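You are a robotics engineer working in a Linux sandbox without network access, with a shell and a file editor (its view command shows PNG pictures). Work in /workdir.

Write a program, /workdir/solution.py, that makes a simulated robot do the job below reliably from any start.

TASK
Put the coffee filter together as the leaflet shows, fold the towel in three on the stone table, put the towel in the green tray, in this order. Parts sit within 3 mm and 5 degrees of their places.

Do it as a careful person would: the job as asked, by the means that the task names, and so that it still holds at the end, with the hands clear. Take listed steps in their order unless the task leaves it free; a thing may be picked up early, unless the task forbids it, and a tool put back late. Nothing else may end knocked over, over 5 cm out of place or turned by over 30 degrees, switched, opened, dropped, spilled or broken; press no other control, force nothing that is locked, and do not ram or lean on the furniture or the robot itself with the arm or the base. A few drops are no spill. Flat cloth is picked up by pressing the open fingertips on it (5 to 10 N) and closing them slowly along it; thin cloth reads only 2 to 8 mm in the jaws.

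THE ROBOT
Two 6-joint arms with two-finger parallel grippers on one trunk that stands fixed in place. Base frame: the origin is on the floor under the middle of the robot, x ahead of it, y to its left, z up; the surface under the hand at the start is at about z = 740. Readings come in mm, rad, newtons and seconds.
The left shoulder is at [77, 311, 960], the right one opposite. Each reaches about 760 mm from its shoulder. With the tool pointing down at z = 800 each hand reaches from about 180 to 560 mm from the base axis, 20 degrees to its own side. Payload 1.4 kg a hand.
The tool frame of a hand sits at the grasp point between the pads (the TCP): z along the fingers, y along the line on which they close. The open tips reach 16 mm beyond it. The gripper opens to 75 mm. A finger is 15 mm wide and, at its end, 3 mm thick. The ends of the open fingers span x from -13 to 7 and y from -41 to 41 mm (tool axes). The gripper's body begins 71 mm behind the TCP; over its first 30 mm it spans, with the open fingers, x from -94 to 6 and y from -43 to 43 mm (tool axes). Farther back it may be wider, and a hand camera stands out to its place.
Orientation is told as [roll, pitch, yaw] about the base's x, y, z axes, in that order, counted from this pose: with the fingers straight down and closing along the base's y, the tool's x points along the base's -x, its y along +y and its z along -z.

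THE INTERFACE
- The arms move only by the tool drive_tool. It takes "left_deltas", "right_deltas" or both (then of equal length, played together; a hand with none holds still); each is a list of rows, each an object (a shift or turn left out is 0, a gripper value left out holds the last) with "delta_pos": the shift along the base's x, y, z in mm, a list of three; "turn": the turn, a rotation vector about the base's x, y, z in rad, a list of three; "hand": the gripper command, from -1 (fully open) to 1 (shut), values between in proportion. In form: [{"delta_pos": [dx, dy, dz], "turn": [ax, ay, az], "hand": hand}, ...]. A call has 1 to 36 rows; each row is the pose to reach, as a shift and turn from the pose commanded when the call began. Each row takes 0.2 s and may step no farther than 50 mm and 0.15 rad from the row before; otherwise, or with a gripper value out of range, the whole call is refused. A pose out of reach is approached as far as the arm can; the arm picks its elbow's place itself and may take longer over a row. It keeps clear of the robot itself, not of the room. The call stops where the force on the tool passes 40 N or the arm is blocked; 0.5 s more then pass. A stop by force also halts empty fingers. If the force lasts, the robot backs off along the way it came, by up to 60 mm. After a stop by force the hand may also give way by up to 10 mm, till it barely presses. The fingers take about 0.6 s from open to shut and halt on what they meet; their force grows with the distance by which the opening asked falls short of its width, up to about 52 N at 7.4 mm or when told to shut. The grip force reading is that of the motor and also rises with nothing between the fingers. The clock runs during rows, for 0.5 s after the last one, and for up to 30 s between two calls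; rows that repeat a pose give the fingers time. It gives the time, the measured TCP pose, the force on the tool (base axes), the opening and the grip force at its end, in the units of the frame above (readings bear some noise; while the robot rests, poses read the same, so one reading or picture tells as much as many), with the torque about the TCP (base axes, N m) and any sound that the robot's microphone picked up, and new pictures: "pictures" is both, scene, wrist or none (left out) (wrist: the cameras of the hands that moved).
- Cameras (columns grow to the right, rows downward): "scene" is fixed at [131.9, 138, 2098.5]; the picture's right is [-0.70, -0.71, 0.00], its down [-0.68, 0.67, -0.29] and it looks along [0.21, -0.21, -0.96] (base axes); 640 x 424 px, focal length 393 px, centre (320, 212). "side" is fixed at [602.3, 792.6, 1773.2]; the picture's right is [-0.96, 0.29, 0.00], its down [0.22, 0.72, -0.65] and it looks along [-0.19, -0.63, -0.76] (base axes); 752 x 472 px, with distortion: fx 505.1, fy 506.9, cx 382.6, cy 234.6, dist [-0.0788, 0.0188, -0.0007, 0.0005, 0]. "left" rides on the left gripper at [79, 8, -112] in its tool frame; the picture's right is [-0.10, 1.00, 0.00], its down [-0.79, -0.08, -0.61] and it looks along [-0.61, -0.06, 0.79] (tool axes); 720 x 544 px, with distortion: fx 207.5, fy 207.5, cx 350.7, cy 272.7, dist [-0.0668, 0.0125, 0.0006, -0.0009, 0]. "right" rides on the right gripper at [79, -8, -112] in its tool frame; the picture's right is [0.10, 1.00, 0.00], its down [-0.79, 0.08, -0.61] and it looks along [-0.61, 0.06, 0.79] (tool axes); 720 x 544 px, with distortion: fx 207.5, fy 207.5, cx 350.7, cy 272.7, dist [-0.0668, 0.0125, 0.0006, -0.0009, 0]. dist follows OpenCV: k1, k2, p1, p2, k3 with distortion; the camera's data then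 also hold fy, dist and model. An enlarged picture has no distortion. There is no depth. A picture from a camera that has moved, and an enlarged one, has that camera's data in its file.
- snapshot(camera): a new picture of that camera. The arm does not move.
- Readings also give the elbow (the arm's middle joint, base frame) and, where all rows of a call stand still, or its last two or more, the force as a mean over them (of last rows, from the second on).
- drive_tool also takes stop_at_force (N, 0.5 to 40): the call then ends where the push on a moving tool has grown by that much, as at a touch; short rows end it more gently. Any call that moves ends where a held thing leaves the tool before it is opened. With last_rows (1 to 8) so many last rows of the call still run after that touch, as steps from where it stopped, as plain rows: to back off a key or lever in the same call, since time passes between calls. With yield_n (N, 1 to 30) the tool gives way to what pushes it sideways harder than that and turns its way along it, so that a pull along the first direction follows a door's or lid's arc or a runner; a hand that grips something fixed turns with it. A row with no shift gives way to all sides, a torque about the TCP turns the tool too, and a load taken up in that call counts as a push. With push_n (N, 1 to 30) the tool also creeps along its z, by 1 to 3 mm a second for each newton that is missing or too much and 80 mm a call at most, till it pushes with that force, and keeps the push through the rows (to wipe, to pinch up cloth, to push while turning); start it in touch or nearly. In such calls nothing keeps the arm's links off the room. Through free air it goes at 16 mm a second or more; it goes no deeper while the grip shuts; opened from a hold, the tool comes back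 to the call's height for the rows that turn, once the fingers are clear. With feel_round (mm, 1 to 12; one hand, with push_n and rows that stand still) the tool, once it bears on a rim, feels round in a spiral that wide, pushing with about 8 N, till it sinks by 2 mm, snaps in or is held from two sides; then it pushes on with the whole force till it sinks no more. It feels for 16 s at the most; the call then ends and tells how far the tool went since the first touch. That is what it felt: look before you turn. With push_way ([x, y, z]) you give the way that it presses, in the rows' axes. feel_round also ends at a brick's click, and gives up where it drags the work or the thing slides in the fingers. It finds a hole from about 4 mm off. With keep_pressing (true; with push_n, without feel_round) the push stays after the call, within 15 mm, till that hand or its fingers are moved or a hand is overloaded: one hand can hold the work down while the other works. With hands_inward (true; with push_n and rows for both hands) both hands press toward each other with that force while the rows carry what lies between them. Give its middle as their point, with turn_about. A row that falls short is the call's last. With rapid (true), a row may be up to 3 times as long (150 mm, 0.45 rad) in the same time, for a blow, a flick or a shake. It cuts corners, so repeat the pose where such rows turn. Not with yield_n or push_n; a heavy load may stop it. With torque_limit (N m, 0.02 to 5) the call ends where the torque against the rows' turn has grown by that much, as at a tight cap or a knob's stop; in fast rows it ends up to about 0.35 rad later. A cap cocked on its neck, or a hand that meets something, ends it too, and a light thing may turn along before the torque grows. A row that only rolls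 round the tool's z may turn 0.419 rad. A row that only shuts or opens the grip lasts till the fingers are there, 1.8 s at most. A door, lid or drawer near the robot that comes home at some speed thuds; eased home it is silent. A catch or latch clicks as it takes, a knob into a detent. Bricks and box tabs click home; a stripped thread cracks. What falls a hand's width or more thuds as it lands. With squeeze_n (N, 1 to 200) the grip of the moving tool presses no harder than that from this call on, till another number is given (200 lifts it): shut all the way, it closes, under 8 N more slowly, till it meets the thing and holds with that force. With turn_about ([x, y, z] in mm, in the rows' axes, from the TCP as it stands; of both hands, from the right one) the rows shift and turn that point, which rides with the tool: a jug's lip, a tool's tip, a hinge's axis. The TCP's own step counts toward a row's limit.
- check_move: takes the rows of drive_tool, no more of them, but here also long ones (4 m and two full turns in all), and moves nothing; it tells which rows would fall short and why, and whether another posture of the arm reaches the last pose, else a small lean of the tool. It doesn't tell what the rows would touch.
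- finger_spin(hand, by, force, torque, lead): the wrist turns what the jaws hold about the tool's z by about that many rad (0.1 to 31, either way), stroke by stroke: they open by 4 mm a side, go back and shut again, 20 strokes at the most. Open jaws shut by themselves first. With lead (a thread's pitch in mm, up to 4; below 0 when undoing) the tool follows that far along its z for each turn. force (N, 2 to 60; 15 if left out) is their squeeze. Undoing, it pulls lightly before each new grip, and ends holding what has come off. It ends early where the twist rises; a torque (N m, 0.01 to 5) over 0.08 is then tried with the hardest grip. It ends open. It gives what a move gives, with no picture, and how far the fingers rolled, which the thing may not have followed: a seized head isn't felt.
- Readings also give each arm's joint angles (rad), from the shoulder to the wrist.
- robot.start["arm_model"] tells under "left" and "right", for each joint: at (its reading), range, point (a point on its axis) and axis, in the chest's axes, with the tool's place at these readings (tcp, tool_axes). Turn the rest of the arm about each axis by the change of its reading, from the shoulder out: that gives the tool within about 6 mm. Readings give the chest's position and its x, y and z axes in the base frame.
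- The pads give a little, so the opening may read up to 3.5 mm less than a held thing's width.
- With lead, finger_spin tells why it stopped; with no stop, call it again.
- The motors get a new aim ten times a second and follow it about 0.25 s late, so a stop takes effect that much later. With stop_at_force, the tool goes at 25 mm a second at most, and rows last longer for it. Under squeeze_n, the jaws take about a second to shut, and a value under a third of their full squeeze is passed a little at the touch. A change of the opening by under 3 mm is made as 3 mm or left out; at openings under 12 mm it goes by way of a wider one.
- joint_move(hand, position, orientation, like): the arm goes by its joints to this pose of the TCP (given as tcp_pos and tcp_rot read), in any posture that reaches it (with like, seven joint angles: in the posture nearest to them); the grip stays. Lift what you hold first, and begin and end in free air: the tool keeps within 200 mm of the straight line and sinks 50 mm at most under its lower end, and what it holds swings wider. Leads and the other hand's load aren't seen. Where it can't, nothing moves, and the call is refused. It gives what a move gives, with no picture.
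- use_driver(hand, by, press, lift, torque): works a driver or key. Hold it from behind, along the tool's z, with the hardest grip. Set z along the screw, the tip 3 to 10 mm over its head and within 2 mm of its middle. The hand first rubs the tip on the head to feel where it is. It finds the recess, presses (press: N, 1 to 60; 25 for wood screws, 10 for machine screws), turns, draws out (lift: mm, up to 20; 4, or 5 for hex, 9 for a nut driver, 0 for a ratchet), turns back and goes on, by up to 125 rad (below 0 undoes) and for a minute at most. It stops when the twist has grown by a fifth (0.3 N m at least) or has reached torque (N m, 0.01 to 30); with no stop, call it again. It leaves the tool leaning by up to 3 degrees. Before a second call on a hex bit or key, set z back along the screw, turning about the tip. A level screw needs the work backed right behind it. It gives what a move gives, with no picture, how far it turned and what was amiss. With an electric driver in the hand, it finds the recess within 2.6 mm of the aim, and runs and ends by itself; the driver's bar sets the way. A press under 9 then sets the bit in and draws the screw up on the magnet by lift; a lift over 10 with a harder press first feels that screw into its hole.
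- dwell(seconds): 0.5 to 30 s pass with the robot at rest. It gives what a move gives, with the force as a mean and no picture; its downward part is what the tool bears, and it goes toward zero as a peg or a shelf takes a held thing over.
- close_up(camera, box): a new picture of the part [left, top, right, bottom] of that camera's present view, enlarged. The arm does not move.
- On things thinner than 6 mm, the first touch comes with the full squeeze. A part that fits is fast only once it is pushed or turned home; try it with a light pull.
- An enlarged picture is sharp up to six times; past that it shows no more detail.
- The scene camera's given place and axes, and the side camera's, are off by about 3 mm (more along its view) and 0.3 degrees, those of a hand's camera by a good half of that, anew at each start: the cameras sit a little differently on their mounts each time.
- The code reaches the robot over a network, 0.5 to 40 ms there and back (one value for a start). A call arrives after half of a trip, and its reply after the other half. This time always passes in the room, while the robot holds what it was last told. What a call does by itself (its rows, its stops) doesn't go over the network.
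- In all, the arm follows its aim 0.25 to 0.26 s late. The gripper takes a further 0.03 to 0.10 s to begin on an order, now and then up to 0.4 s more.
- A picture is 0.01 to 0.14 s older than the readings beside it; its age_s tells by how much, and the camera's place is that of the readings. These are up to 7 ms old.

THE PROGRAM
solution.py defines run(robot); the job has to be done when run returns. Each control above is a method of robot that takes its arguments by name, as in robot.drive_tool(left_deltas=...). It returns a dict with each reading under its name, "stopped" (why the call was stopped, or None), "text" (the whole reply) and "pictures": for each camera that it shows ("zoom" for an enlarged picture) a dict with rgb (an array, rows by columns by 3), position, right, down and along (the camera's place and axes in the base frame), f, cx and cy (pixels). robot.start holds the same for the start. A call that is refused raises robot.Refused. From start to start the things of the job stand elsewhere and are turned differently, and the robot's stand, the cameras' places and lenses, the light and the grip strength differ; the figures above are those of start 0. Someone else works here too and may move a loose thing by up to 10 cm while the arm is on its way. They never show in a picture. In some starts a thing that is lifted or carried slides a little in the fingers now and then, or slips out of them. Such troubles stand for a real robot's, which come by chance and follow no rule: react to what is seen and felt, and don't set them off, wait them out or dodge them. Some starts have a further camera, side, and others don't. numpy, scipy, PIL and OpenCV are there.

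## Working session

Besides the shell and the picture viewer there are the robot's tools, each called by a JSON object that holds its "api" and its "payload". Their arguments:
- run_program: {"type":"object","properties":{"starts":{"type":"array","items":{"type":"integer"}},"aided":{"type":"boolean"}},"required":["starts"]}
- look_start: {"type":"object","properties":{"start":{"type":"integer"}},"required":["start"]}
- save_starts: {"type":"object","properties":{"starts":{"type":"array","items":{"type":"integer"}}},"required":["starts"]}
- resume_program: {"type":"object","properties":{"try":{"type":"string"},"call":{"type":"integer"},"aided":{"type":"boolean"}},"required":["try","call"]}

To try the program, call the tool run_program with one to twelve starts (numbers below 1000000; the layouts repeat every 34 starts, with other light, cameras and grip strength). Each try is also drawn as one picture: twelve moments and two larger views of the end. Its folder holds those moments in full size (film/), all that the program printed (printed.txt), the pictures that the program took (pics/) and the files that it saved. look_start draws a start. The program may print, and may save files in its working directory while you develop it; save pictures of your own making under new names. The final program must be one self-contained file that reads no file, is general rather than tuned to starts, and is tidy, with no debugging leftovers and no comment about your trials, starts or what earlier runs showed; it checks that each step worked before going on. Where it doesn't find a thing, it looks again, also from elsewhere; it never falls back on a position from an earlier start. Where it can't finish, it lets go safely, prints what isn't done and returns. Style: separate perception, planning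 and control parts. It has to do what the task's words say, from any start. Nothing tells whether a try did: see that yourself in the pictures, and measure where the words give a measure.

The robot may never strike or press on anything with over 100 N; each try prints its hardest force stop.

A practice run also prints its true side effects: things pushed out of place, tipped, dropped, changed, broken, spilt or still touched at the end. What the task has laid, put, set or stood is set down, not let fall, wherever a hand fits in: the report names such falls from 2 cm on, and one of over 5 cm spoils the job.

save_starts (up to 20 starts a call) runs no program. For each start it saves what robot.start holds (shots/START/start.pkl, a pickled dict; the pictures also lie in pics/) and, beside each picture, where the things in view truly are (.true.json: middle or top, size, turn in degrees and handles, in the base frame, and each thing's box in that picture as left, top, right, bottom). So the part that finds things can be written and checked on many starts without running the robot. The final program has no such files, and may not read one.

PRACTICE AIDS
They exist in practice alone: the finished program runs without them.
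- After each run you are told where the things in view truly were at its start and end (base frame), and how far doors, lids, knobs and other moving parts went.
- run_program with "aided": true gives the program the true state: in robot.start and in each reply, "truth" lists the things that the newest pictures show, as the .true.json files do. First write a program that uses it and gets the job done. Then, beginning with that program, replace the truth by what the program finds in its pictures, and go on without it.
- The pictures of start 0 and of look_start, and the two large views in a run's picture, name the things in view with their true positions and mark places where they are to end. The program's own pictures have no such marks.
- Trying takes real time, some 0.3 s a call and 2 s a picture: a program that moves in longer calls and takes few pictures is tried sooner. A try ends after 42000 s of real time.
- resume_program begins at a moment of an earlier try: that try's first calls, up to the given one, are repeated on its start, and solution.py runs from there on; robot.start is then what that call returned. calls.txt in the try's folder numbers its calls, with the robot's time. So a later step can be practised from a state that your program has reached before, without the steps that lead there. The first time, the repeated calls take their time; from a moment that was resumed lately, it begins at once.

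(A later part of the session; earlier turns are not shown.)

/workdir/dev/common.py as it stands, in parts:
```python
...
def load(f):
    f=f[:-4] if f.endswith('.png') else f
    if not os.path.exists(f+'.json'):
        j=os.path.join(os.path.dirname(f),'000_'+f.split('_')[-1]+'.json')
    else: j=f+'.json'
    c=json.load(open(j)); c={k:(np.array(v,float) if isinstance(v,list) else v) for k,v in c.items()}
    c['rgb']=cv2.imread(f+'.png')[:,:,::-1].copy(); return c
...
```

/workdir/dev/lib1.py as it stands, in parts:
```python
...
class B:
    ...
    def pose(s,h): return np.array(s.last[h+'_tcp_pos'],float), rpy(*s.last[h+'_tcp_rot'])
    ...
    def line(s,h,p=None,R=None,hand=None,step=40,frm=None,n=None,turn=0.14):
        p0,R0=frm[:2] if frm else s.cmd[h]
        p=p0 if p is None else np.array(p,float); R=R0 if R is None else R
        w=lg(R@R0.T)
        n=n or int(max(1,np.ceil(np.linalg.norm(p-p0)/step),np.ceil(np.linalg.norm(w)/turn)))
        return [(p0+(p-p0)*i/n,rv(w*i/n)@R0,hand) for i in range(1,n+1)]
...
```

```bash
mkdir -p /workdir/src; cd /workdir
cat > src/b_geometry.py <<'E'


# ======================================================================== geometry

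def unit(v):
    v = np.asarray(v, float)
    return v / max(np.linalg.norm(v), 1e-12)


def norm(v):
    return float(np.linalg.norm(v))


def rotation(vector):
    return cv2.Rodrigues(np.asarray(vector, float))[0]


def rotvec(matrix):
    return Rotation.from_matrix(matrix).as_rotvec()


def attitude(roll=0.0, pitch=0.0, yaw=0.0):
    """Tool axes (columns) for angles counted from the fingers-down pose."""
    return Rotation.from_euler("xyz", [roll, pitch, yaw]).as_matrix() @ np.diag([-1.0, 1.0, -1.0])


def heading(angle):
    return np.array([np.cos(angle), np.sin(angle)])


def angle_of(v):
    return float(np.arctan2(v[1], v[0]))


def wrap(angle, period=2 * np.pi):
    return (angle + period / 2) % period - period / 2


def left_of(v):
    return np.array([-v[1], v[0]])


def at(xy, z):
    return np.array([xy[0], xy[1], z], float)


class Rect:
    """A rectangle on the table: middle, direction of the long side, length and width."""

    def __init__(self, middle, angle, length, width):
        self.middle, self.angle = np.array(middle, float), float(angle)
        self.length, self.width = float(length), float(width)
        self.along, self.across = heading(angle), left_of(heading(angle))

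    def point(self, along, across):
        return self.middle + along * self.along + across * self.across

    def local(self, xy):
        return (np.asarray(xy)[..., :2] - self.middle) @ np.c_[self.along, self.across]

    def distance(self, xy):
        """Signed distance from the outline, negative inside."""
        d = np.abs(self.local(xy)) - [self.length / 2, self.width / 2]
        return np.linalg.norm(np.maximum(d, 0), axis=-1) + np.minimum(d.max(axis=-1), 0)

    def corners(self):
        return np.array([self.point(a * self.length / 2, b * self.width / 2)
                         for a, b in ((-1, -1), (1, -1), (1, 1), (-1, 1))])


class View:
    """A picture with its camera. Pixel (0, 0) is the middle of the first pixel."""

    def __init__(self, picture):
        self.rgb = np.asarray(picture["rgb"])
        self.position = np.array(picture["position"], float)
        self.axes = Rotation.from_matrix(
            np.array([picture["right"], picture["down"], picture["along"]], float)).as_matrix()
        self.focal = np.array([picture["f"], picture.get("fy", picture["f"])], float)
        self.centre = np.array([picture["cx"], picture["cy"]], float) - 0.5
        self.dist = None if picture.get("dist") is None else np.array(picture["dist"], float)
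        self.size = np.array(self.rgb.shape[1::-1])

    def moved(self, turn, shift):
        """The same picture with the camera carried along by x -> turn x + shift."""
        other = copy.copy(self)
        other.position, other.axes = turn @ self.position + shift, self.axes @ turn.T
        return other

    def project(self, points):
        q = (np.asarray(points, float) - self.position) @ self.axes.T
        xy = q[..., :2] / np.maximum(q[..., 2:], 1e-3)
        if self.dist is not None:
            k1, k2, p1, p2, k3 = self.dist
            x, y = xy[..., 0], xy[..., 1]
            r2 = np.minimum(x * x + y * y, 9.0)
            k = 1 + r2 * (k1 + r2 * (k2 + r2 * k3))
            xy = np.stack([x * k + 2 * p1 * x * y + p2 * (r2 + 2 * x * x),
                           y * k + p1 * (r2 + 2 * y * y) + 2 * p2 * x * y], -1)
        return xy * self.focal + self.centre

    def sees(self, points, margin=0):
        u = self.project(points)
        ahead = (np.asarray(points, float) - self.position) @ self.axes[2] > 1
        return ahead & np.all((u >= margin) & (u <= self.size - 1 - margin), axis=-1)

    def rays(self, pixels):
        xy = (np.asarray(pixels, float) - self.centre) / self.focal
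        if self.dist is not None:
            xy = cv2.undistortPointsIter(xy.reshape(-1, 1, 2), np.eye(3), self.dist, None, None,
                                         (cv2.TERM_CRITERIA_COUNT, 20, 0)).reshape(xy.shape)
        d = np.concatenate([xy, np.ones_like(xy[..., :1])], -1) @ self.axes
        return d / np.linalg.norm(d, axis=-1, keepdims=True)

    def on_level(self, pixels, z):
        d = self.rays(pixels)
        return self.position + d * ((z - self.position[2]) / d[..., 2:])


def sample(image, pixels):
    """Bilinear values of an image at pixel positions given as an array of rows by columns by 2."""
    u = np.asarray(pixels, np.float32)
    return cv2.remap(image, u[..., 0], u[..., 1], cv2.INTER_LINEAR)


class Grid:
    """A map of a level patch of the room: rows run along x, columns along y."""

    def __init__(self, middle, half, step):
        self.step, self.count = step, int(2 * half / step) + 1
        self.origin = np.asarray(middle[:2], float) - half

    def world(self, cells):
        return self.origin + np.asarray(cells, float)[..., ::-1] * self.step

    def cells(self, xy):
        return ((np.asarray(xy, float)[..., :2] - self.origin) / self.step)[..., ::-1]

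    def points(self):
        return self.world(np.stack(np.meshgrid(*[np.arange(self.count)] * 2), -1))

    def pixels(self, view, z):
        xy = self.points()
        points = np.concatenate([xy, np.full_like(xy[..., :1], z)], -1)
        return np.where(view.sees(points)[..., None], view.project(points), -9)


class Kinematics:
    """One arm's six working joints, from the model that the robot gives."""

    JOINTS = [0, 1, 3, 4, 5, 6]

    def __init__(self, model, chest_position, chest_axes):
        origin, axes = np.array(chest_position, float), np.array(chest_axes, float)
        self.zero = np.array(model["at"], float)[self.JOINTS]
        self.limits = np.array(model["range"], float)[self.JOINTS]
        self.points = np.array(model["point"], float)[self.JOINTS] @ axes + origin
        self.axes = np.array([unit(a) for a in np.array(model["axis"], float)[self.JOINTS] @ axes])
        self.tcp = np.array(model["tcp"], float) @ axes + origin
        self.tool = Rotation.from_matrix((np.array(model["tool_axes"], float) @ axes).T).as_matrix()
        self.base = self.points[0, :2]

    def chain(self, q):
        """Tool position and axes, and a point on and the direction of each joint's axis."""
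        turn, shift, points, axes = np.eye(3), np.zeros(3), [], []
        for point, axis, angle in zip(self.points, self.axes, q - self.zero):
            points.append(turn @ point + shift)
            axes.append(turn @ axis)
            step = rotation(axis * angle)
            shift, turn = turn @ (point - step @ point) + shift, turn @ step
        return turn @ self.tcp + shift, turn @ self.tool, np.array(points), np.array(axes)

    def forward(self, q):
        return self.chain(q)[:2]

    def bearing(self, xy):
        return angle_of(np.asarray(xy)[:2] - self.base)

    def inverse(self, position, axes, guess=None):
        """Joint angles (elbow up, not limited) for a tool pose, or None out of reach."""
        if guess is None:
            swing = self.bearing(position) * np.sign(self.axes[0, 2])
            roll = wrap(angle_of(left_of(-axes[:2, 1])) - self.bearing(position))
            guess = [swing, 0.8, 1.2, 1.0, np.pi / 2, roll * np.sign(self.axes[5] @ -self.tool[:, 2])]
        q = np.array(guess, float)
        for _ in range(30):
            p, turn, points, joint_axes = self.chain(q)
            error = np.r_[(position - p) / 200, cv2.Rodrigues(axes @ turn.T)[0].ravel()]
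            if error @ error < 1e-8:
                return q
            jacobian = np.r_[np.cross(joint_axes, p - points).T / 200, joint_axes.T]
            step = np.linalg.solve(jacobian.T @ jacobian + 1e-4 * np.eye(6), jacobian.T @ error)
            q += step * min(1.0, 0.5 / np.abs(step).max())
        return None
E
cat > src/a_head.py <<'E'
"""Assemble the coffee filter, fold the towel in three and lay it in the green tray.

Lengths are in mm, angles in rad, and places in the robot's base frame.
"""
import copy
import itertools

import cv2
import numpy as np
from scipy import ndimage
from scipy.optimize import least_squares
from scipy.spatial.transform import Rotation

TABLE_Z = 740.0
BOARD_SIZE, BOARD_Z = (300.0, 130.0), TABLE_Z + 8
TRAY_SIZE, TRAY_RIM_Z, TRAY_FLOOR_Z = (340.0, 180.0), TABLE_Z + 22, TABLE_Z + 4
SIDES = ("left", "right")


class Failure(Exception):
    """A step could not be done."""
E
cat > src/d_room.py <<'E'


# ======================================================================== perception: the room

def soft(x):
    """0 below -0.5, 1 above 0.5 and a ramp between."""
    return np.clip(x + 0.5, 0, 1)


def disc(radius):
    return cv2.getStructuringElement(cv2.MORPH_ELLIPSE, (2 * int(radius) + 1,) * 2)


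def blobs(mask):
    """The connected parts of a mask, the largest first."""
    count, labels, stats, _ = cv2.connectedComponentsWithStats(mask.astype(np.uint8))
    return [labels == i for i in sorted(range(1, count), key=lambda i: -stats[i, cv2.CC_STAT_AREA])[:12]]


def table_colour(view):
    """The colour of the bare table in a picture: that of the brighter half of the work area."""
    grid = Grid((430, -100), 260, 12)
    pixels = grid.pixels(view, TABLE_Z)
    colours = sample(cv2.GaussianBlur(view.rgb, (0, 0), 1.5), pixels)[pixels[..., 0] >= 0].astype(float) + 1
    if len(colours) < 20:
        colours = view.rgb[::8, ::8].reshape(-1, 3).astype(float) + 1
    return np.median(colours[colours[:, 1] >= np.median(colours[:, 1])], axis=0)


class Colours:
    """What each pixel looks like, judged against the table's colour."""

    def __init__(self, view, table=None, blur=0.8):
        table = table_colour(view) if table is None else table
        self.relative = cv2.GaussianBlur(view.rgb.astype(np.float32), (0, 0), blur) / table.astype(np.float32)
        log = np.log(self.relative + 0.03)
        self.red, self.blue, self.light = log[..., 0] - log[..., 1], log[..., 2] - log[..., 1], log[..., 1]
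        self.table = (soft((0.10 - abs(self.red)) / 0.08) * soft((0.13 - abs(self.blue)) / 0.08)
                      * soft((self.light + 0.8) / 0.3))
        self.tray = soft((-self.red - 0.25) / 0.4)
        self.board = soft((self.red - 0.12) / 0.16) * soft((-self.light - 0.15) / 0.3)


SLABS = {"tray": (TRAY_SIZE, TRAY_RIM_Z, 25.0), "board": (BOARD_SIZE, BOARD_Z, 8.0)}


def slab_outline(name, place, eye):
    """Points on the straight edges that bound the tray or the board as seen from eye.

    Gives them in the slab's own frame, with the edges' outward normals.
    """
    (length, width), top, corner = SLABS[name]
    eye = Rect(place[:2], place[2], length, width).local(eye)
    points, normals = [], []
    for normal, reach, span in (((1, 0), length, width), ((-1, 0), length, width),
                                ((0, 1), width, length), ((0, -1), width, length)):
        normal = np.array(normal, float)
        z = TABLE_Z + 0.5 if eye @ normal > reach / 2 else top - 0.5
        for s in np.arange(corner - span / 2, span / 2 - corner, 8.0):
            points.append(at(normal * reach / 2 + left_of(normal) * s, z))
            normals.append(at(normal, 0))
    return np.array(points), np.array(normals)


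def placed(points, place):
    return points @ rotation([0, 0, place[2]]).T + at(place, 0)


def match_outline(view, colours, name, place, search):
    """Where a slab's edges show near their expected places: own points, pixels, pixel normals."""
    own, normals = slab_outline(name, place, view.position)
    points = placed(own, place)
    seen = view.sees(points, 6) & (abs(np.linalg.norm(view.project(points) - view.centre, axis=1))
                                   < 1.7 * view.focal[0])
    own, normals, points = own[seen], normals[seen], points[seen]
    if not len(own):
        return own, np.zeros((0, 2)), np.zeros((0, 2))
    pixels = view.project(points)
    along = view.project(placed(own + np.cross(UP, normals), place)) - pixels
    across = np.c_[-along[:, 1], along[:, 0]] / np.linalg.norm(along, axis=1, keepdims=True)
    across *= np.sign(np.sum((view.project(placed(own + normals, place)) - pixels) * across, 1))[:, None]
    span, offsets = 10, np.arange(-search - 5, search + 5.1, 0.5)
    lines = pixels[:, None] + across[:, None] * offsets[None, :, None]
    slab = np.cumsum(sample(getattr(colours, name), lines), 1) / span
    table = np.cumsum(sample(colours.table, lines), 1) / span
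    score = ((2 * slab[:, span:-span] - slab[:, :-2 * span] - slab[:, 2 * span:])
             * (table[:, 2 * span:] - table[:, span:-span] > 0.25))
    good, best = score.max(1) > 0.4, score.argmax(1) + span
    tint = sample(colours.relative[..., 0] - colours.relative[..., 1], lines) * (1 if name == "board" else -1)
    near = best[:, None] + np.arange(-5, 6)
    drop = np.maximum(-np.take_along_axis(np.diff(tint, axis=1), near, 1), 0) ** 2 + 1e-9
    shift = np.sum(drop * (offsets[near] + 0.25), 1) / drop.sum(1)
    return own[good], (pixels + across * shift[:, None])[good], across[good]


def outline_error(view, place, match):
    own, pixels, across = match
    return np.sum((view.project(placed(own, place)) - pixels) * across, 1)


def find_slab(view, name):
    """The place (x, y, direction) of the tray or the board in a picture from above, or None."""
    (length, width), top, _ = SLABS[name]
    colours, grid = Colours(view), Grid((430, -100), 560, 5)
    pixels = grid.pixels(view, top)
    slab, table = sample(getattr(colours, name), pixels), sample(colours.table, pixels)
    reach = int(length / 2 + 50) // grid.step
    local = np.stack(np.meshgrid(*[np.arange(-reach, reach + 1)] * 2), -1)[..., ::-1] * grid.step
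    best, place = 0.0, None
    for angle in np.radians(np.arange(-90, 90, 4)):
        distance = Rect((0, 0), angle, length, width).distance(local)
        inside, around = (distance < 0).astype(np.float32), ((distance > 4) & (distance < 30)).astype(np.float32)
        score = (cv2.filter2D(slab - 0.5 * table, -1, inside / inside.sum(), borderType=cv2.BORDER_CONSTANT)
                 + cv2.filter2D(0.5 * table - slab, -1, around / around.sum(), borderType=cv2.BORDER_CONSTANT))
        _, value, _, cell = cv2.minMaxLoc(score)
        if value > best:
            best, place = value, np.r_[grid.world(cell), angle]
    if best < 0.45:
        return None
    for search in (8, 4, 3):
        match = match_outline(view, colours, name, place, search)
        if len(match[0]) < 20:
            return None
        place = least_squares(lambda x: np.r_[outline_error(view, x, match), (x - place) / [20, 20, 0.2]],
                              place, loss="cauchy", f_scale=0.5, x_scale=[100, 100, 1]).x
    return place


class Calibration:
    """The joints' reading errors and the scene camera's error, from views of the tray and the board."""

    OFFSET_SPREAD = np.radians([1.2, 1.5, 1.5, 3.5, 3.0, 4.0])
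    SCENE_SPREAD = np.array([4.0, 4.0, 6.0, 0.005, 0.005, 0.005])

    def __init__(self, kinematics):
        self.kinematics = kinematics
        self.offsets = {side: np.zeros(6) for side in SIDES}
        self.scene = np.zeros(6)

    @staticmethod
    def shifted_scene(view, error):
        turn = rotation(error[3:])
        return view.moved(turn, view.position + error[:3] - turn @ view.position)

    def shifted_hand(self, view, side, joints, offsets):
        p0, r0 = self.kinematics[side].forward(joints)
        p1, r1 = self.kinematics[side].forward(joints + offsets)
        return view.moved(r1 @ r0.T, p1 - r1 @ r0.T @ p0)

    def true_view(self, view, camera, joints=None):
        if camera == "scene":
            return self.shifted_scene(view, self.scene)
        return self.shifted_hand(view, camera, joints, self.offsets[camera])

    def solve(self, shots, places):
        """Fit all errors to shots (view, camera, joints); gives the slabs' places and each camera's misfit."""
        names, colours = list(places), [Colours(view) for view, _, _ in shots]
        first = np.concatenate([places[name] for name in names])
        x = np.r_[self.offsets["left"], self.offsets["right"], self.scene, first]
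        mean = np.r_[np.zeros(18), first]
        spread = np.r_[self.OFFSET_SPREAD, self.OFFSET_SPREAD, self.SCENE_SPREAD, [30, 30, 0.1] * len(names)]

        def unpack(x):
            views = [self.shifted_scene(view, x[12:18]) if camera == "scene" else
                     self.shifted_hand(view, camera, joints, x[6 * SIDES.index(camera):][:6])
                     for view, camera, joints in shots]
            return views, dict(zip(names, x[18:].reshape(-1, 3)))

        def errors(x):
            views, slabs = unpack(x)
            return [np.concatenate([outline_error(view, slabs[name], match[name]) for name in names])
                    for view, match in zip(views, matches)]

        for search, scale in ((40, 8.0), (25, 4.0), (12, 2.0), (6, 1.0), (4, 1.0)):
            views, slabs = unpack(x)
            matches = [{name: match_outline(view, tint, name, slabs[name], min(search, 6) if camera == "scene"
                                            else search) for name in names}
                       for view, tint, (_, camera, _) in zip(views, colours, shots)]
            weights = [3.0 if camera == "scene" else 1.0 for _, camera, _ in shots]

            def cost(x):
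                e = np.concatenate([w * e for w, e in zip(weights, errors(x))]) / scale
                return np.r_[np.sign(e) * np.sqrt(np.log1p(e * e)), 3 * (x - mean) / spread]

            x = least_squares(cost, x, x_scale=spread, max_nfev=8).x
        self.offsets, self.scene = {"left": x[:6], "right": x[6:12]}, x[12:18]
        misfit = {camera: [] for _, camera, _ in shots}
        for (_, camera, _), e in zip(shots, errors(x)):
            misfit[camera].extend(abs(e))
        return unpack(x)[1], misfit
E
sed -i 's/^SIDES = ("left", "right")/SIDES = ("left", "right")\nUP = np.array([0.0, 0.0, 1.0])/' src/a_head.py
cat > dev/S.py <<'E'
# loads the current src modules into one namespace:  from S import *
import glob as _g, json, os, pickle, sys, time, glob
for _f in sorted(_g.glob('/workdir/src/*.py')): exec(compile(open(_f).read(),_f,'exec'),globals())
np.set_printoptions(precision=2,suppress=True,linewidth=170)
def truth(s):
    th={}
    for f in glob.glob(f'/workdir/shots/{s%34}/pics/*.true.json'):
        for t in json.load(open(f))['things']: th[t['name']]=t
    return th
def start(s): return pickle.load(open(f'/workdir/shots/{s}/start.pkl','rb'))
def loadv(f):
    f=f[:-4] if f.endswith('.png') else f
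    j=f+'.json' if os.path.exists(f+'.json') else os.path.join(os.path.dirname(f),'000_'+f.split('_')[-1]+'.json')
    c=json.load(open(j)); c['rgb']=cv2.imread(f+'.png')[:,:,::-1].copy(); return View(c)
def save_montage(ims,cols,W=None,f='/workdir/dev/m.png'):
    if W: ims=[cv2.resize(i,(W,int(i.shape[0]*W/i.shape[1])),interpolation=cv2.INTER_AREA) for i in ims]
    ims=[np.dstack([i]*3) if i.ndim==2 else i for i in ims]
    H=max(i.shape[0] for i in ims); W=max(i.shape[1] for i in ims)
    ims=[np.pad(i,((0,H-i.shape[0]),(0,W-i.shape[1]),(0,0))) for i in ims]; ims+=[ims[0]*0]*(-len(ims)%cols)
    cv2.imwrite(f,np.vstack([np.hstack(ims[i:i+cols]) for i in range(0,len(ims),cols)])[:,:,::-1])
E
cd dev; cat > cal2.py <<'E'
from S import *
for s in (10,23,27):
    D=pickle.load(open(f'../runs/007_start{s}/log.pkl','rb')); T=D['truth']
    kin={h:Kinematics(D['model'][h],[0,0,960],np.eye(3)) for h in SIDES}
    sc=View(D['scene']); t=time.time(); places={n:find_slab(sc,n) for n in SLABS}; print(s,places,'%.1fs'%(time.time()-t),T['green tray']['centre'],T['green tray']['yaw'],T['coffee filter board']['centre'],T['coffee filter board']['yaw'])
    ref=None
    for sel in (range(22),range(0,6),range(6,12),range(12,18)):
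        shots=[(sc,'scene',None)]+[(View(e['pic']),e['h'],e['q']) for i,e in enumerate(D['log']) if i%22 in sel]
        c=Calibration(kin); t=time.time(); pl,mis=c.solve(shots,places)
        out=[]
        for h in SIDES:
            for xy in ((300,-100),(450,-100),(400,100)):
                q=kin[h].inverse(at(xy,760),attitude(0,-.3,kin[h].bearing(xy))); p,R=kin[h].forward(q+c.offsets[h])
                out.append(np.r_[p-c.true_view(sc,'scene').on_level(sc.project(at(xy,760)),760),np.degrees(rotvec(R))])
        out=np.array(out); ref=out if ref is None else ref
        print('  ',len(sel),'%.1fs'%(time.time()-t),{k:(len(v),round(np.median(v),2)) for k,v in mis.items()},np.degrees(c.offsets['left']).round(1),np.degrees(c.offsets['right']).round(1),'dev',abs(out-ref).max(0).round(1) if sel!=range(22) else (pl,c.scene))
E
python3 cal2.py | sed 's/np.float64//g; s/array//g'
```

```text
10 {'tray': ([ 382.9 , -442.14,   -0.23]), 'board': ([376.71, 205.25,  -0.04])} 0.5s [386.0, -439.0, 751.0] -104.0 [379.0, 208.0, 744.0] -92.0
   22 12.0s {'scene': (174, (0.17)), 'left': (2002, (1.18)), 'right': (1557, (1.19))} [-0.7  0.7 -0.3  1.7  0.3 -0.6] [-0.9  0.6 -0.4  1.1 -0.6  0.3] dev ({'tray': ([ 380.56, -443.82,   -0.24]), 'board': ([375.05, 209.47,  -0.04])}, ([-0.99,  0.04, 12.28,  0.  ,  0.  , -0.  ]))
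   6 3.2s {'scene': (174, (0.15)), 'left': (484, (1.18)), 'right': (427, (0.58))} [-0.8  0.3 -0.4  2.5  0.6 -0.3] [-0.1  0.2  0.3  0.6 -0.6  0.5] dev [5.3 3.  3.3 0.8 0.5 0.7]
   6 3.1s {'scene': (174, (0.16)), 'left': (487, (0.91)), 'right': (441, (0.55))} [-1.1  1.6 -1.2  1.7  0.2 -0. ] [-0.7  0.4 -0.5  1.1 -0.6 -0.1] dev [3.5 2.7 4.6 1.3 0.8 0.2]
   6 3.2s {'scene': (174, (0.14)), 'left': (674, (0.7)), 'right': (410, (1.04))} [-0.6 -0.5  0.5  1.5  1.1 -0.6] [-0.7  1.6 -0.9  0.5 -1.   0.2] dev [3.6 5.6 7.  0.5 0.7 1. ]
23 {'tray': ([ 363.02, -257.24,   -0.21]), 'board': ([404.16, 313.13,  -0.18])} 0.5s [361.0, -253.0, 751.0] -102.0 [400.0, 316.0, 744.0] -100.0
   22 12.1s {'scene': (163, (0.92)), 'left': (1972, (0.95)), 'right': (2074, (1.27))} [-2.9  0.5  1.2  6.   0.7  5.2] [ 1.5  0.5  0.1 -1.2 -0.5  3.7] dev ({'tray': ([ 362.53, -244.58,   -0.15]), 'board': ([371.45, 329.09,  -0.13])}, ([-0.5 ,  3.27,  1.58,  0.01,  0.  ,  0.01]))
   6 3.3s {'scene': (194, (0.19)), 'left': (518, (1.12)), 'right': (574, (0.62))} [-2.8  0.3  1.   6.2  0.4  4.3] [-0.3  0.4  0.1 -1.6 -0.3  4.3] dev [12.4  6.   3.4  3.5  0.8  0.5]
   6 3.2s {'scene': (193, (0.29)), 'left': (401, (0.85)), 'right': (564, (0.94))} [-1.5  0.3  1.2  5.9  0.9  5.4] [-0.8  0.4  0.5 -1.6 -0.5  4.2] dev [17.5  6.3  2.1  3.8  1.4  0.3]
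   6 3.5s {'scene': (194, (0.25)), 'left': (589, (0.83)), 'right': (610, (1.04))} [-2.8  0.4  1.6  5.   0.5  4.7] [-0.3  0.3  0.4 -1.7 -0.3  4.3] dev [12.4  6.1  0.8  3.5  0.9  0.8]
27 {'tray': ([ 439.25, -331.08,    0.08]), 'board': ([436.05, 277.4 ,   0.38])} 0.5s [430.0, -336.0, 751.0] -86.0 [430.0, 267.0, 744.0] -69.0
   22 12.2s {'scene': (200, (0.16)), 'left': (2460, (0.85)), 'right': (2211, (0.81))} [-0.4  0.2 -0.3 -0.7  1.7 -4.1] [ 1.1 -0.2 -0.5 -2.5  1.9 -3.7] dev ({'tray': ([ 443.45, -336.35,    0.09]), 'board': ([435.44, 273.61,   0.39])}, ([ 0.26, -0.73,  2.65, -0.  , -0.  ,  0.01]))
   6 3.3s {'scene': (201, (0.16)), 'left': (606, (0.8)), 'right': (523, (0.54))} [-0.3 -0.4  0.9 -1.4  1.8 -4.1] [ 1.3 -0.3 -0.3 -2.6  2.1 -3.4] dev [3.2 1.6 0.8 0.3 0.1 0.2]
   6 3.3s {'scene': (200, (0.18)), 'left': (645, (0.61)), 'right': (658, (0.61))} [ 0.3  0.2 -0.5 -0.8  2.5 -3.5] [ 1.1 -0.6 -0.  -2.8  2.1 -3.8] dev [4.3 2.4 2.  0.3 0.5 0.7]
   6 3.3s {'scene': (200, (0.17)), 'left': (751, (0.93)), 'right': (632, (0.59))} [-0.9  0.1 -0.4 -0.8  1.6 -4.7] [ 1.1  0.6 -1.  -3.3  1.7 -3.6] dev [1.8 2.4 4.5 0.2 0.3 0.5]
```

```bash
cd /workdir/dev; cat > cal3.py <<'E'
from S import *
def grav(k,q):
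    p,R,pts,axs=k.chain(q)
    ms=[(1.2,(pts[1]+pts[2])/2,1),(0.9,(pts[2]+pts[3])/2,2),(0.45,pts[4],3),(0.4,pts[5],4),(0.7,p+R@[-35,0,-95],5)]
    t=np.zeros(6)
    for m,c,l in ms:
        for j in range(l+1): t[j]+=np.cross(c-pts[j],[0,0,-9.81e-3*m])@axs[j]
    return t
def yawof(t): return np.array([t['centre'][0],t['centre'][1],np.radians(t['yaw']+90)])
for s in (10,23,27):
    D=pickle.load(open(f'cal{s}.pkl','rb')); T=D['truth']
    pl={'tray':yawof(T['green tray']),'board':yawof(T['coffee filter board'])}
    for h in SIDES:
        k=Kinematics(D['model'][h],[0,0,960],np.eye(3)); L=[e for e in D['log'] if e['h']==h]
        for e in L:
            v=View(e['pic']); e['v']=v; x=e['x']; R=rotation(x[3:]); v2=v.moved(R,v.position+x[:3]-R@v.position); col=Colours(v2)
            e['m']={n:match_outline(v2,col,n,pl[n],4) for n in pl}
            e['chain']=k.chain(e['q']); e['g']=grav(k,e['q']); e['e']=k.inverse(*e['cmd'],e['q'])-e['q']
        groups={'off':[.05]*6,'grav':[0,.003,.003,.03,.03,0],'back':[.01]*6,'mount':[2]*3+[.004]*3,'geo':[5]*4+[1,1],'pose':[1,1,.01]*2,'lin':[.03]*6}
        def f(V):
            out=[]
            for e in L:
                p,R,pts,axs=e['chain']; dq=V['off']+V['grav']*(e['g']-[0,9,5.4,.6,0,0])+V['back']*np.tanh(e['e']/np.array([.002,.004,.004,.008,.008,.008]))+V['lin']*(e['q']-[0,1,1,1,1.57,0])
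                p1,R1=k.forward(e['q']+dq); Rt=R1@rotation(V['mount'][3:])@R.T; v=e['v']; c=p1+R1@(R.T@(v.position-p)+V['mount'][:3]); v=v.moved(Rt,c-Rt@v.position)
                for i,n in enumerate(pl):
                    own,px,ac=e['m'][n]; own=own.copy()
                    if len(own):
                        sz=np.array(SLABS[n][0])/2; side=abs(abs(own[:,:2])-sz)<1e-3; low=own[:,2]<742
                        own[:,:2]+=side*np.sign(own[:,:2])*np.where(low,V['geo'][2*i],V['geo'][2*i+1])[:,None]
                    out.append(outline_error(v,pl[n]+V['pose'][3*i:3*i+3],(own,px,ac))+V['geo'][4+i])
            return np.concatenate(out)
        for use in (['off','pose','geo'],['off','pose','geo','back'],['off','pose','geo','back','mount'],['off','pose','geo','back','mount','grav'],['off','pose','geo','back','mount','grav','lin']):
            pri=np.concatenate([groups[u] for u in use])
            def un(y):
                V={g:np.zeros(6) for g in groups}; V.update(zip(use,(y*pri).reshape(-1,6))); return V
            r=least_squares(lambda y:np.r_[f(un(y)),2*y],np.zeros(len(pri)),loss='soft_l1',f_scale=.5,max_nfev=14); V=un(r.x)
            print(s,h[0],use[-1].ljust(6),'med %.2f p90 %.2f'%(np.median(abs(r.fun)),np.percentile(abs(r.fun),90)),*([V['geo'],'off',np.degrees(V['off']).round(1),'back',np.degrees(V['back']).round(2),'grav',np.degrees(V['grav'])] if use[-1]=='grav' else [V['lin']] if use[-1]=='lin' else []))
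E
python3 cal3.py
```

```text
10 l geo    med 1.25 p90 4.52
10 l back   med 0.73 p90 3.24
10 l mount  med 0.70 p90 3.58
10 l grav   med 0.40 p90 1.85 [-0.41  1.3  -0.31 -0.73 -0.74 -0.54] off [-0.6 -0.4  1.2  1.6  0.8  0.7] back [-0.2  -0.14 -0.03 -0.11 -0.51 -0.39] grav [ 0.    0.14 -1.32  1.71  0.55  0.  ]
10 l lin    med 0.53 p90 1.87 [-0.01  0.13 -0.01 -0.03 -0.   -0.01]
10 r geo    med 1.13 p90 4.14
10 r back   med 0.67 p90 3.06
10 r mount  med 0.55 p90 2.84
10 r grav   med 0.51 p90 2.62 [-0.54 -0.87 -0.03 -4.84 -0.97 -0.11] off [-0.5  1.4 -0.6  0.9 -0.2  1.3] back [-0.03 -0.19  0.01 -0.2  -0.37 -0.45] grav [-0.   -0.   -0.05  0.74  0.67  0.  ]
10 r lin    med 0.46 p90 2.44 [ 0.01 -0.04  0.02  0.02  0.06 -0.02]
23 l geo    med 0.72 p90 2.44
23 l back   med 0.50 p90 1.67
23 l mount  med 1.10 p90 4.34
23 l grav   med 0.48 p90 1.37 [-0.97  4.9  -0.88 -0.43 -0.26  0.14] off [-2.3  0.3  0.1  6.9  0.2  5.4] back [-0.02 -0.17 -0.11  0.01 -0.21 -0.18] grav [ 0.    0.03 -0.18  0.74  0.34  0.  ]
23 l lin    med 0.85 p90 2.89 [-0.03 -0.07 -0.02 -0.02  0.01 -0.01]
23 r geo    med 0.65 p90 2.21
23 r back   med 0.49 p90 1.64
23 r mount  med 0.49 p90 1.59
23 r grav   med 0.47 p90 1.55 [-1.78  0.99 -0.07  0.68 -1.44 -0.61] off [-0.2 -0.2  0.2 -0.7 -0.4  4.8] back [-0.08 -0.05 -0.08 -0.13 -0.21 -0.09] grav [ 0.    0.08 -0.11  0.26  0.64  0.  ]
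23 r lin    med 0.44 p90 1.52 [ 0.01  0.03  0.   -0.01  0.    0.  ]
27 l geo    med 0.67 p90 2.26
27 l back   med 0.60 p90 1.76
27 l mount  med 0.45 p90 1.24
27 l grav   med 0.41 p90 1.18 [-3.23  0.08  0.34 -0.62 -0.39 -0.69] off [ 0.7 -0.4  0.9 -1.1  1.9 -4. ] back [-0.09 -0.11 -0.05 -0.11 -0.16 -0.12] grav [ 0.    0.07 -0.05  0.33  0.09  0.  ]
27 l lin    med 0.36 p90 1.07 [-0.   -0.    0.   -0.01 -0.03  0.  ]
27 r geo    med 0.74 p90 2.09
27 r back   med 0.44 p90 1.27
27 r mount  med 0.35 p90 1.16
27 r grav   med 0.33 p90 0.92 [-2.4   0.63 -2.24  2.91 -0.9  -0.45] off [ 1.3 -0.9  0.8 -3.   2.1 -3.8] back [-0.08 -0.    0.08 -0.09 -0.15 -0.16] grav [0.   0.04 0.09 0.07 1.05 0.  ]
27 r lin    med 0.29 p90 0.88 [ 0.   -0.02  0.01  0.01  0.02 -0.  ]
```

```bash
cd /workdir/dev; python3 - <<'E'
from S import *
for s in (10,23,27):
    D=pickle.load(open(f'cal{s}.pkl','rb'))
    for h in SIDES:
        k=Kinematics(D['model'][h],[0,0,960],np.eye(3)); L=[e for e in D['log'] if e['h']==h]; E=[];V=[]
        for a,e in zip(L,L[1:]):
            qc=k.inverse(*e['cmd'],e['q']); w=rotvec(e['cmd'][1]@a['cmd'][1].T)
            qb=k.inverse(e['cmd'][0]+.15*(a['cmd'][0]-e['cmd'][0]),rotation(-.15*w)@e['cmd'][1],qc); E.append(qc-e['q']); V.append(qc-qb)
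        E=np.array(E)*1000;V=np.array(V)
        print(s,h[0],' | '.join('%+.0f(%.0f) %+.0f(%.0f)'%(E[V[:,j]>.01,j].mean(),E[V[:,j]>.01,j].std(),E[V[:,j]<-.01,j].mean(),E[V[:,j]<-.01,j].std()) for j in range(6)))
# platform extent from scene pictures
for s in (10,13,21):
    v=View(start(s)['pictures']['scene']); g=Grid((50,0),500,2.); 
    im=sample(v.rgb,g.pixels(v,890)); 
    for x in range(-200,301,100): cv2.line(im,(0,int((x+450)/2)),(500,int((x+450)/2)),(255,255,0),1)
    globals().setdefault('ims',[]).append(im)
save_montage(ims+[cv2.resize(loadv('../runs/006_start10/pics/002_scene').rgb,(500,331))],4)
E
```

```text
10 l +1(3) +0(3) | +6(9) -4(5) | +5(6) -6(19) | +14(12) -19(5) | +11(3) -8(4) | +12(3) -12(5)
10 r +0(2) +1(4) | +7(3) -6(3) | -5(6) -7(6) | +13(8) -5(5) | +10(3) -10(4) | +15(3) -15(4)
23 l -0(2) -1(2) | +7(5) -4(5) | -2(7) -8(12) | +10(8) -13(2) | +12(4) -11(3) | +12(2) -14(2)
23 r +1(1) -0(2) | +4(4) +0(2) | -3(5) -4(6) | +12(5) -13(4) | +6(4) -8(3) | +13(3) -12(2)
27 l -0(3) -1(2) | +6(4) -5(6) | +6(3) -5(9) | +11(8) -13(7) | +13(3) -11(3) | +13(4) -13(4)
27 r +1(2) -0(3) | +1(9) -7(3) | +4(3) +5(17) | +9(5) -15(7) | +12(3) -10(3) | +11(2) -12(3)
```

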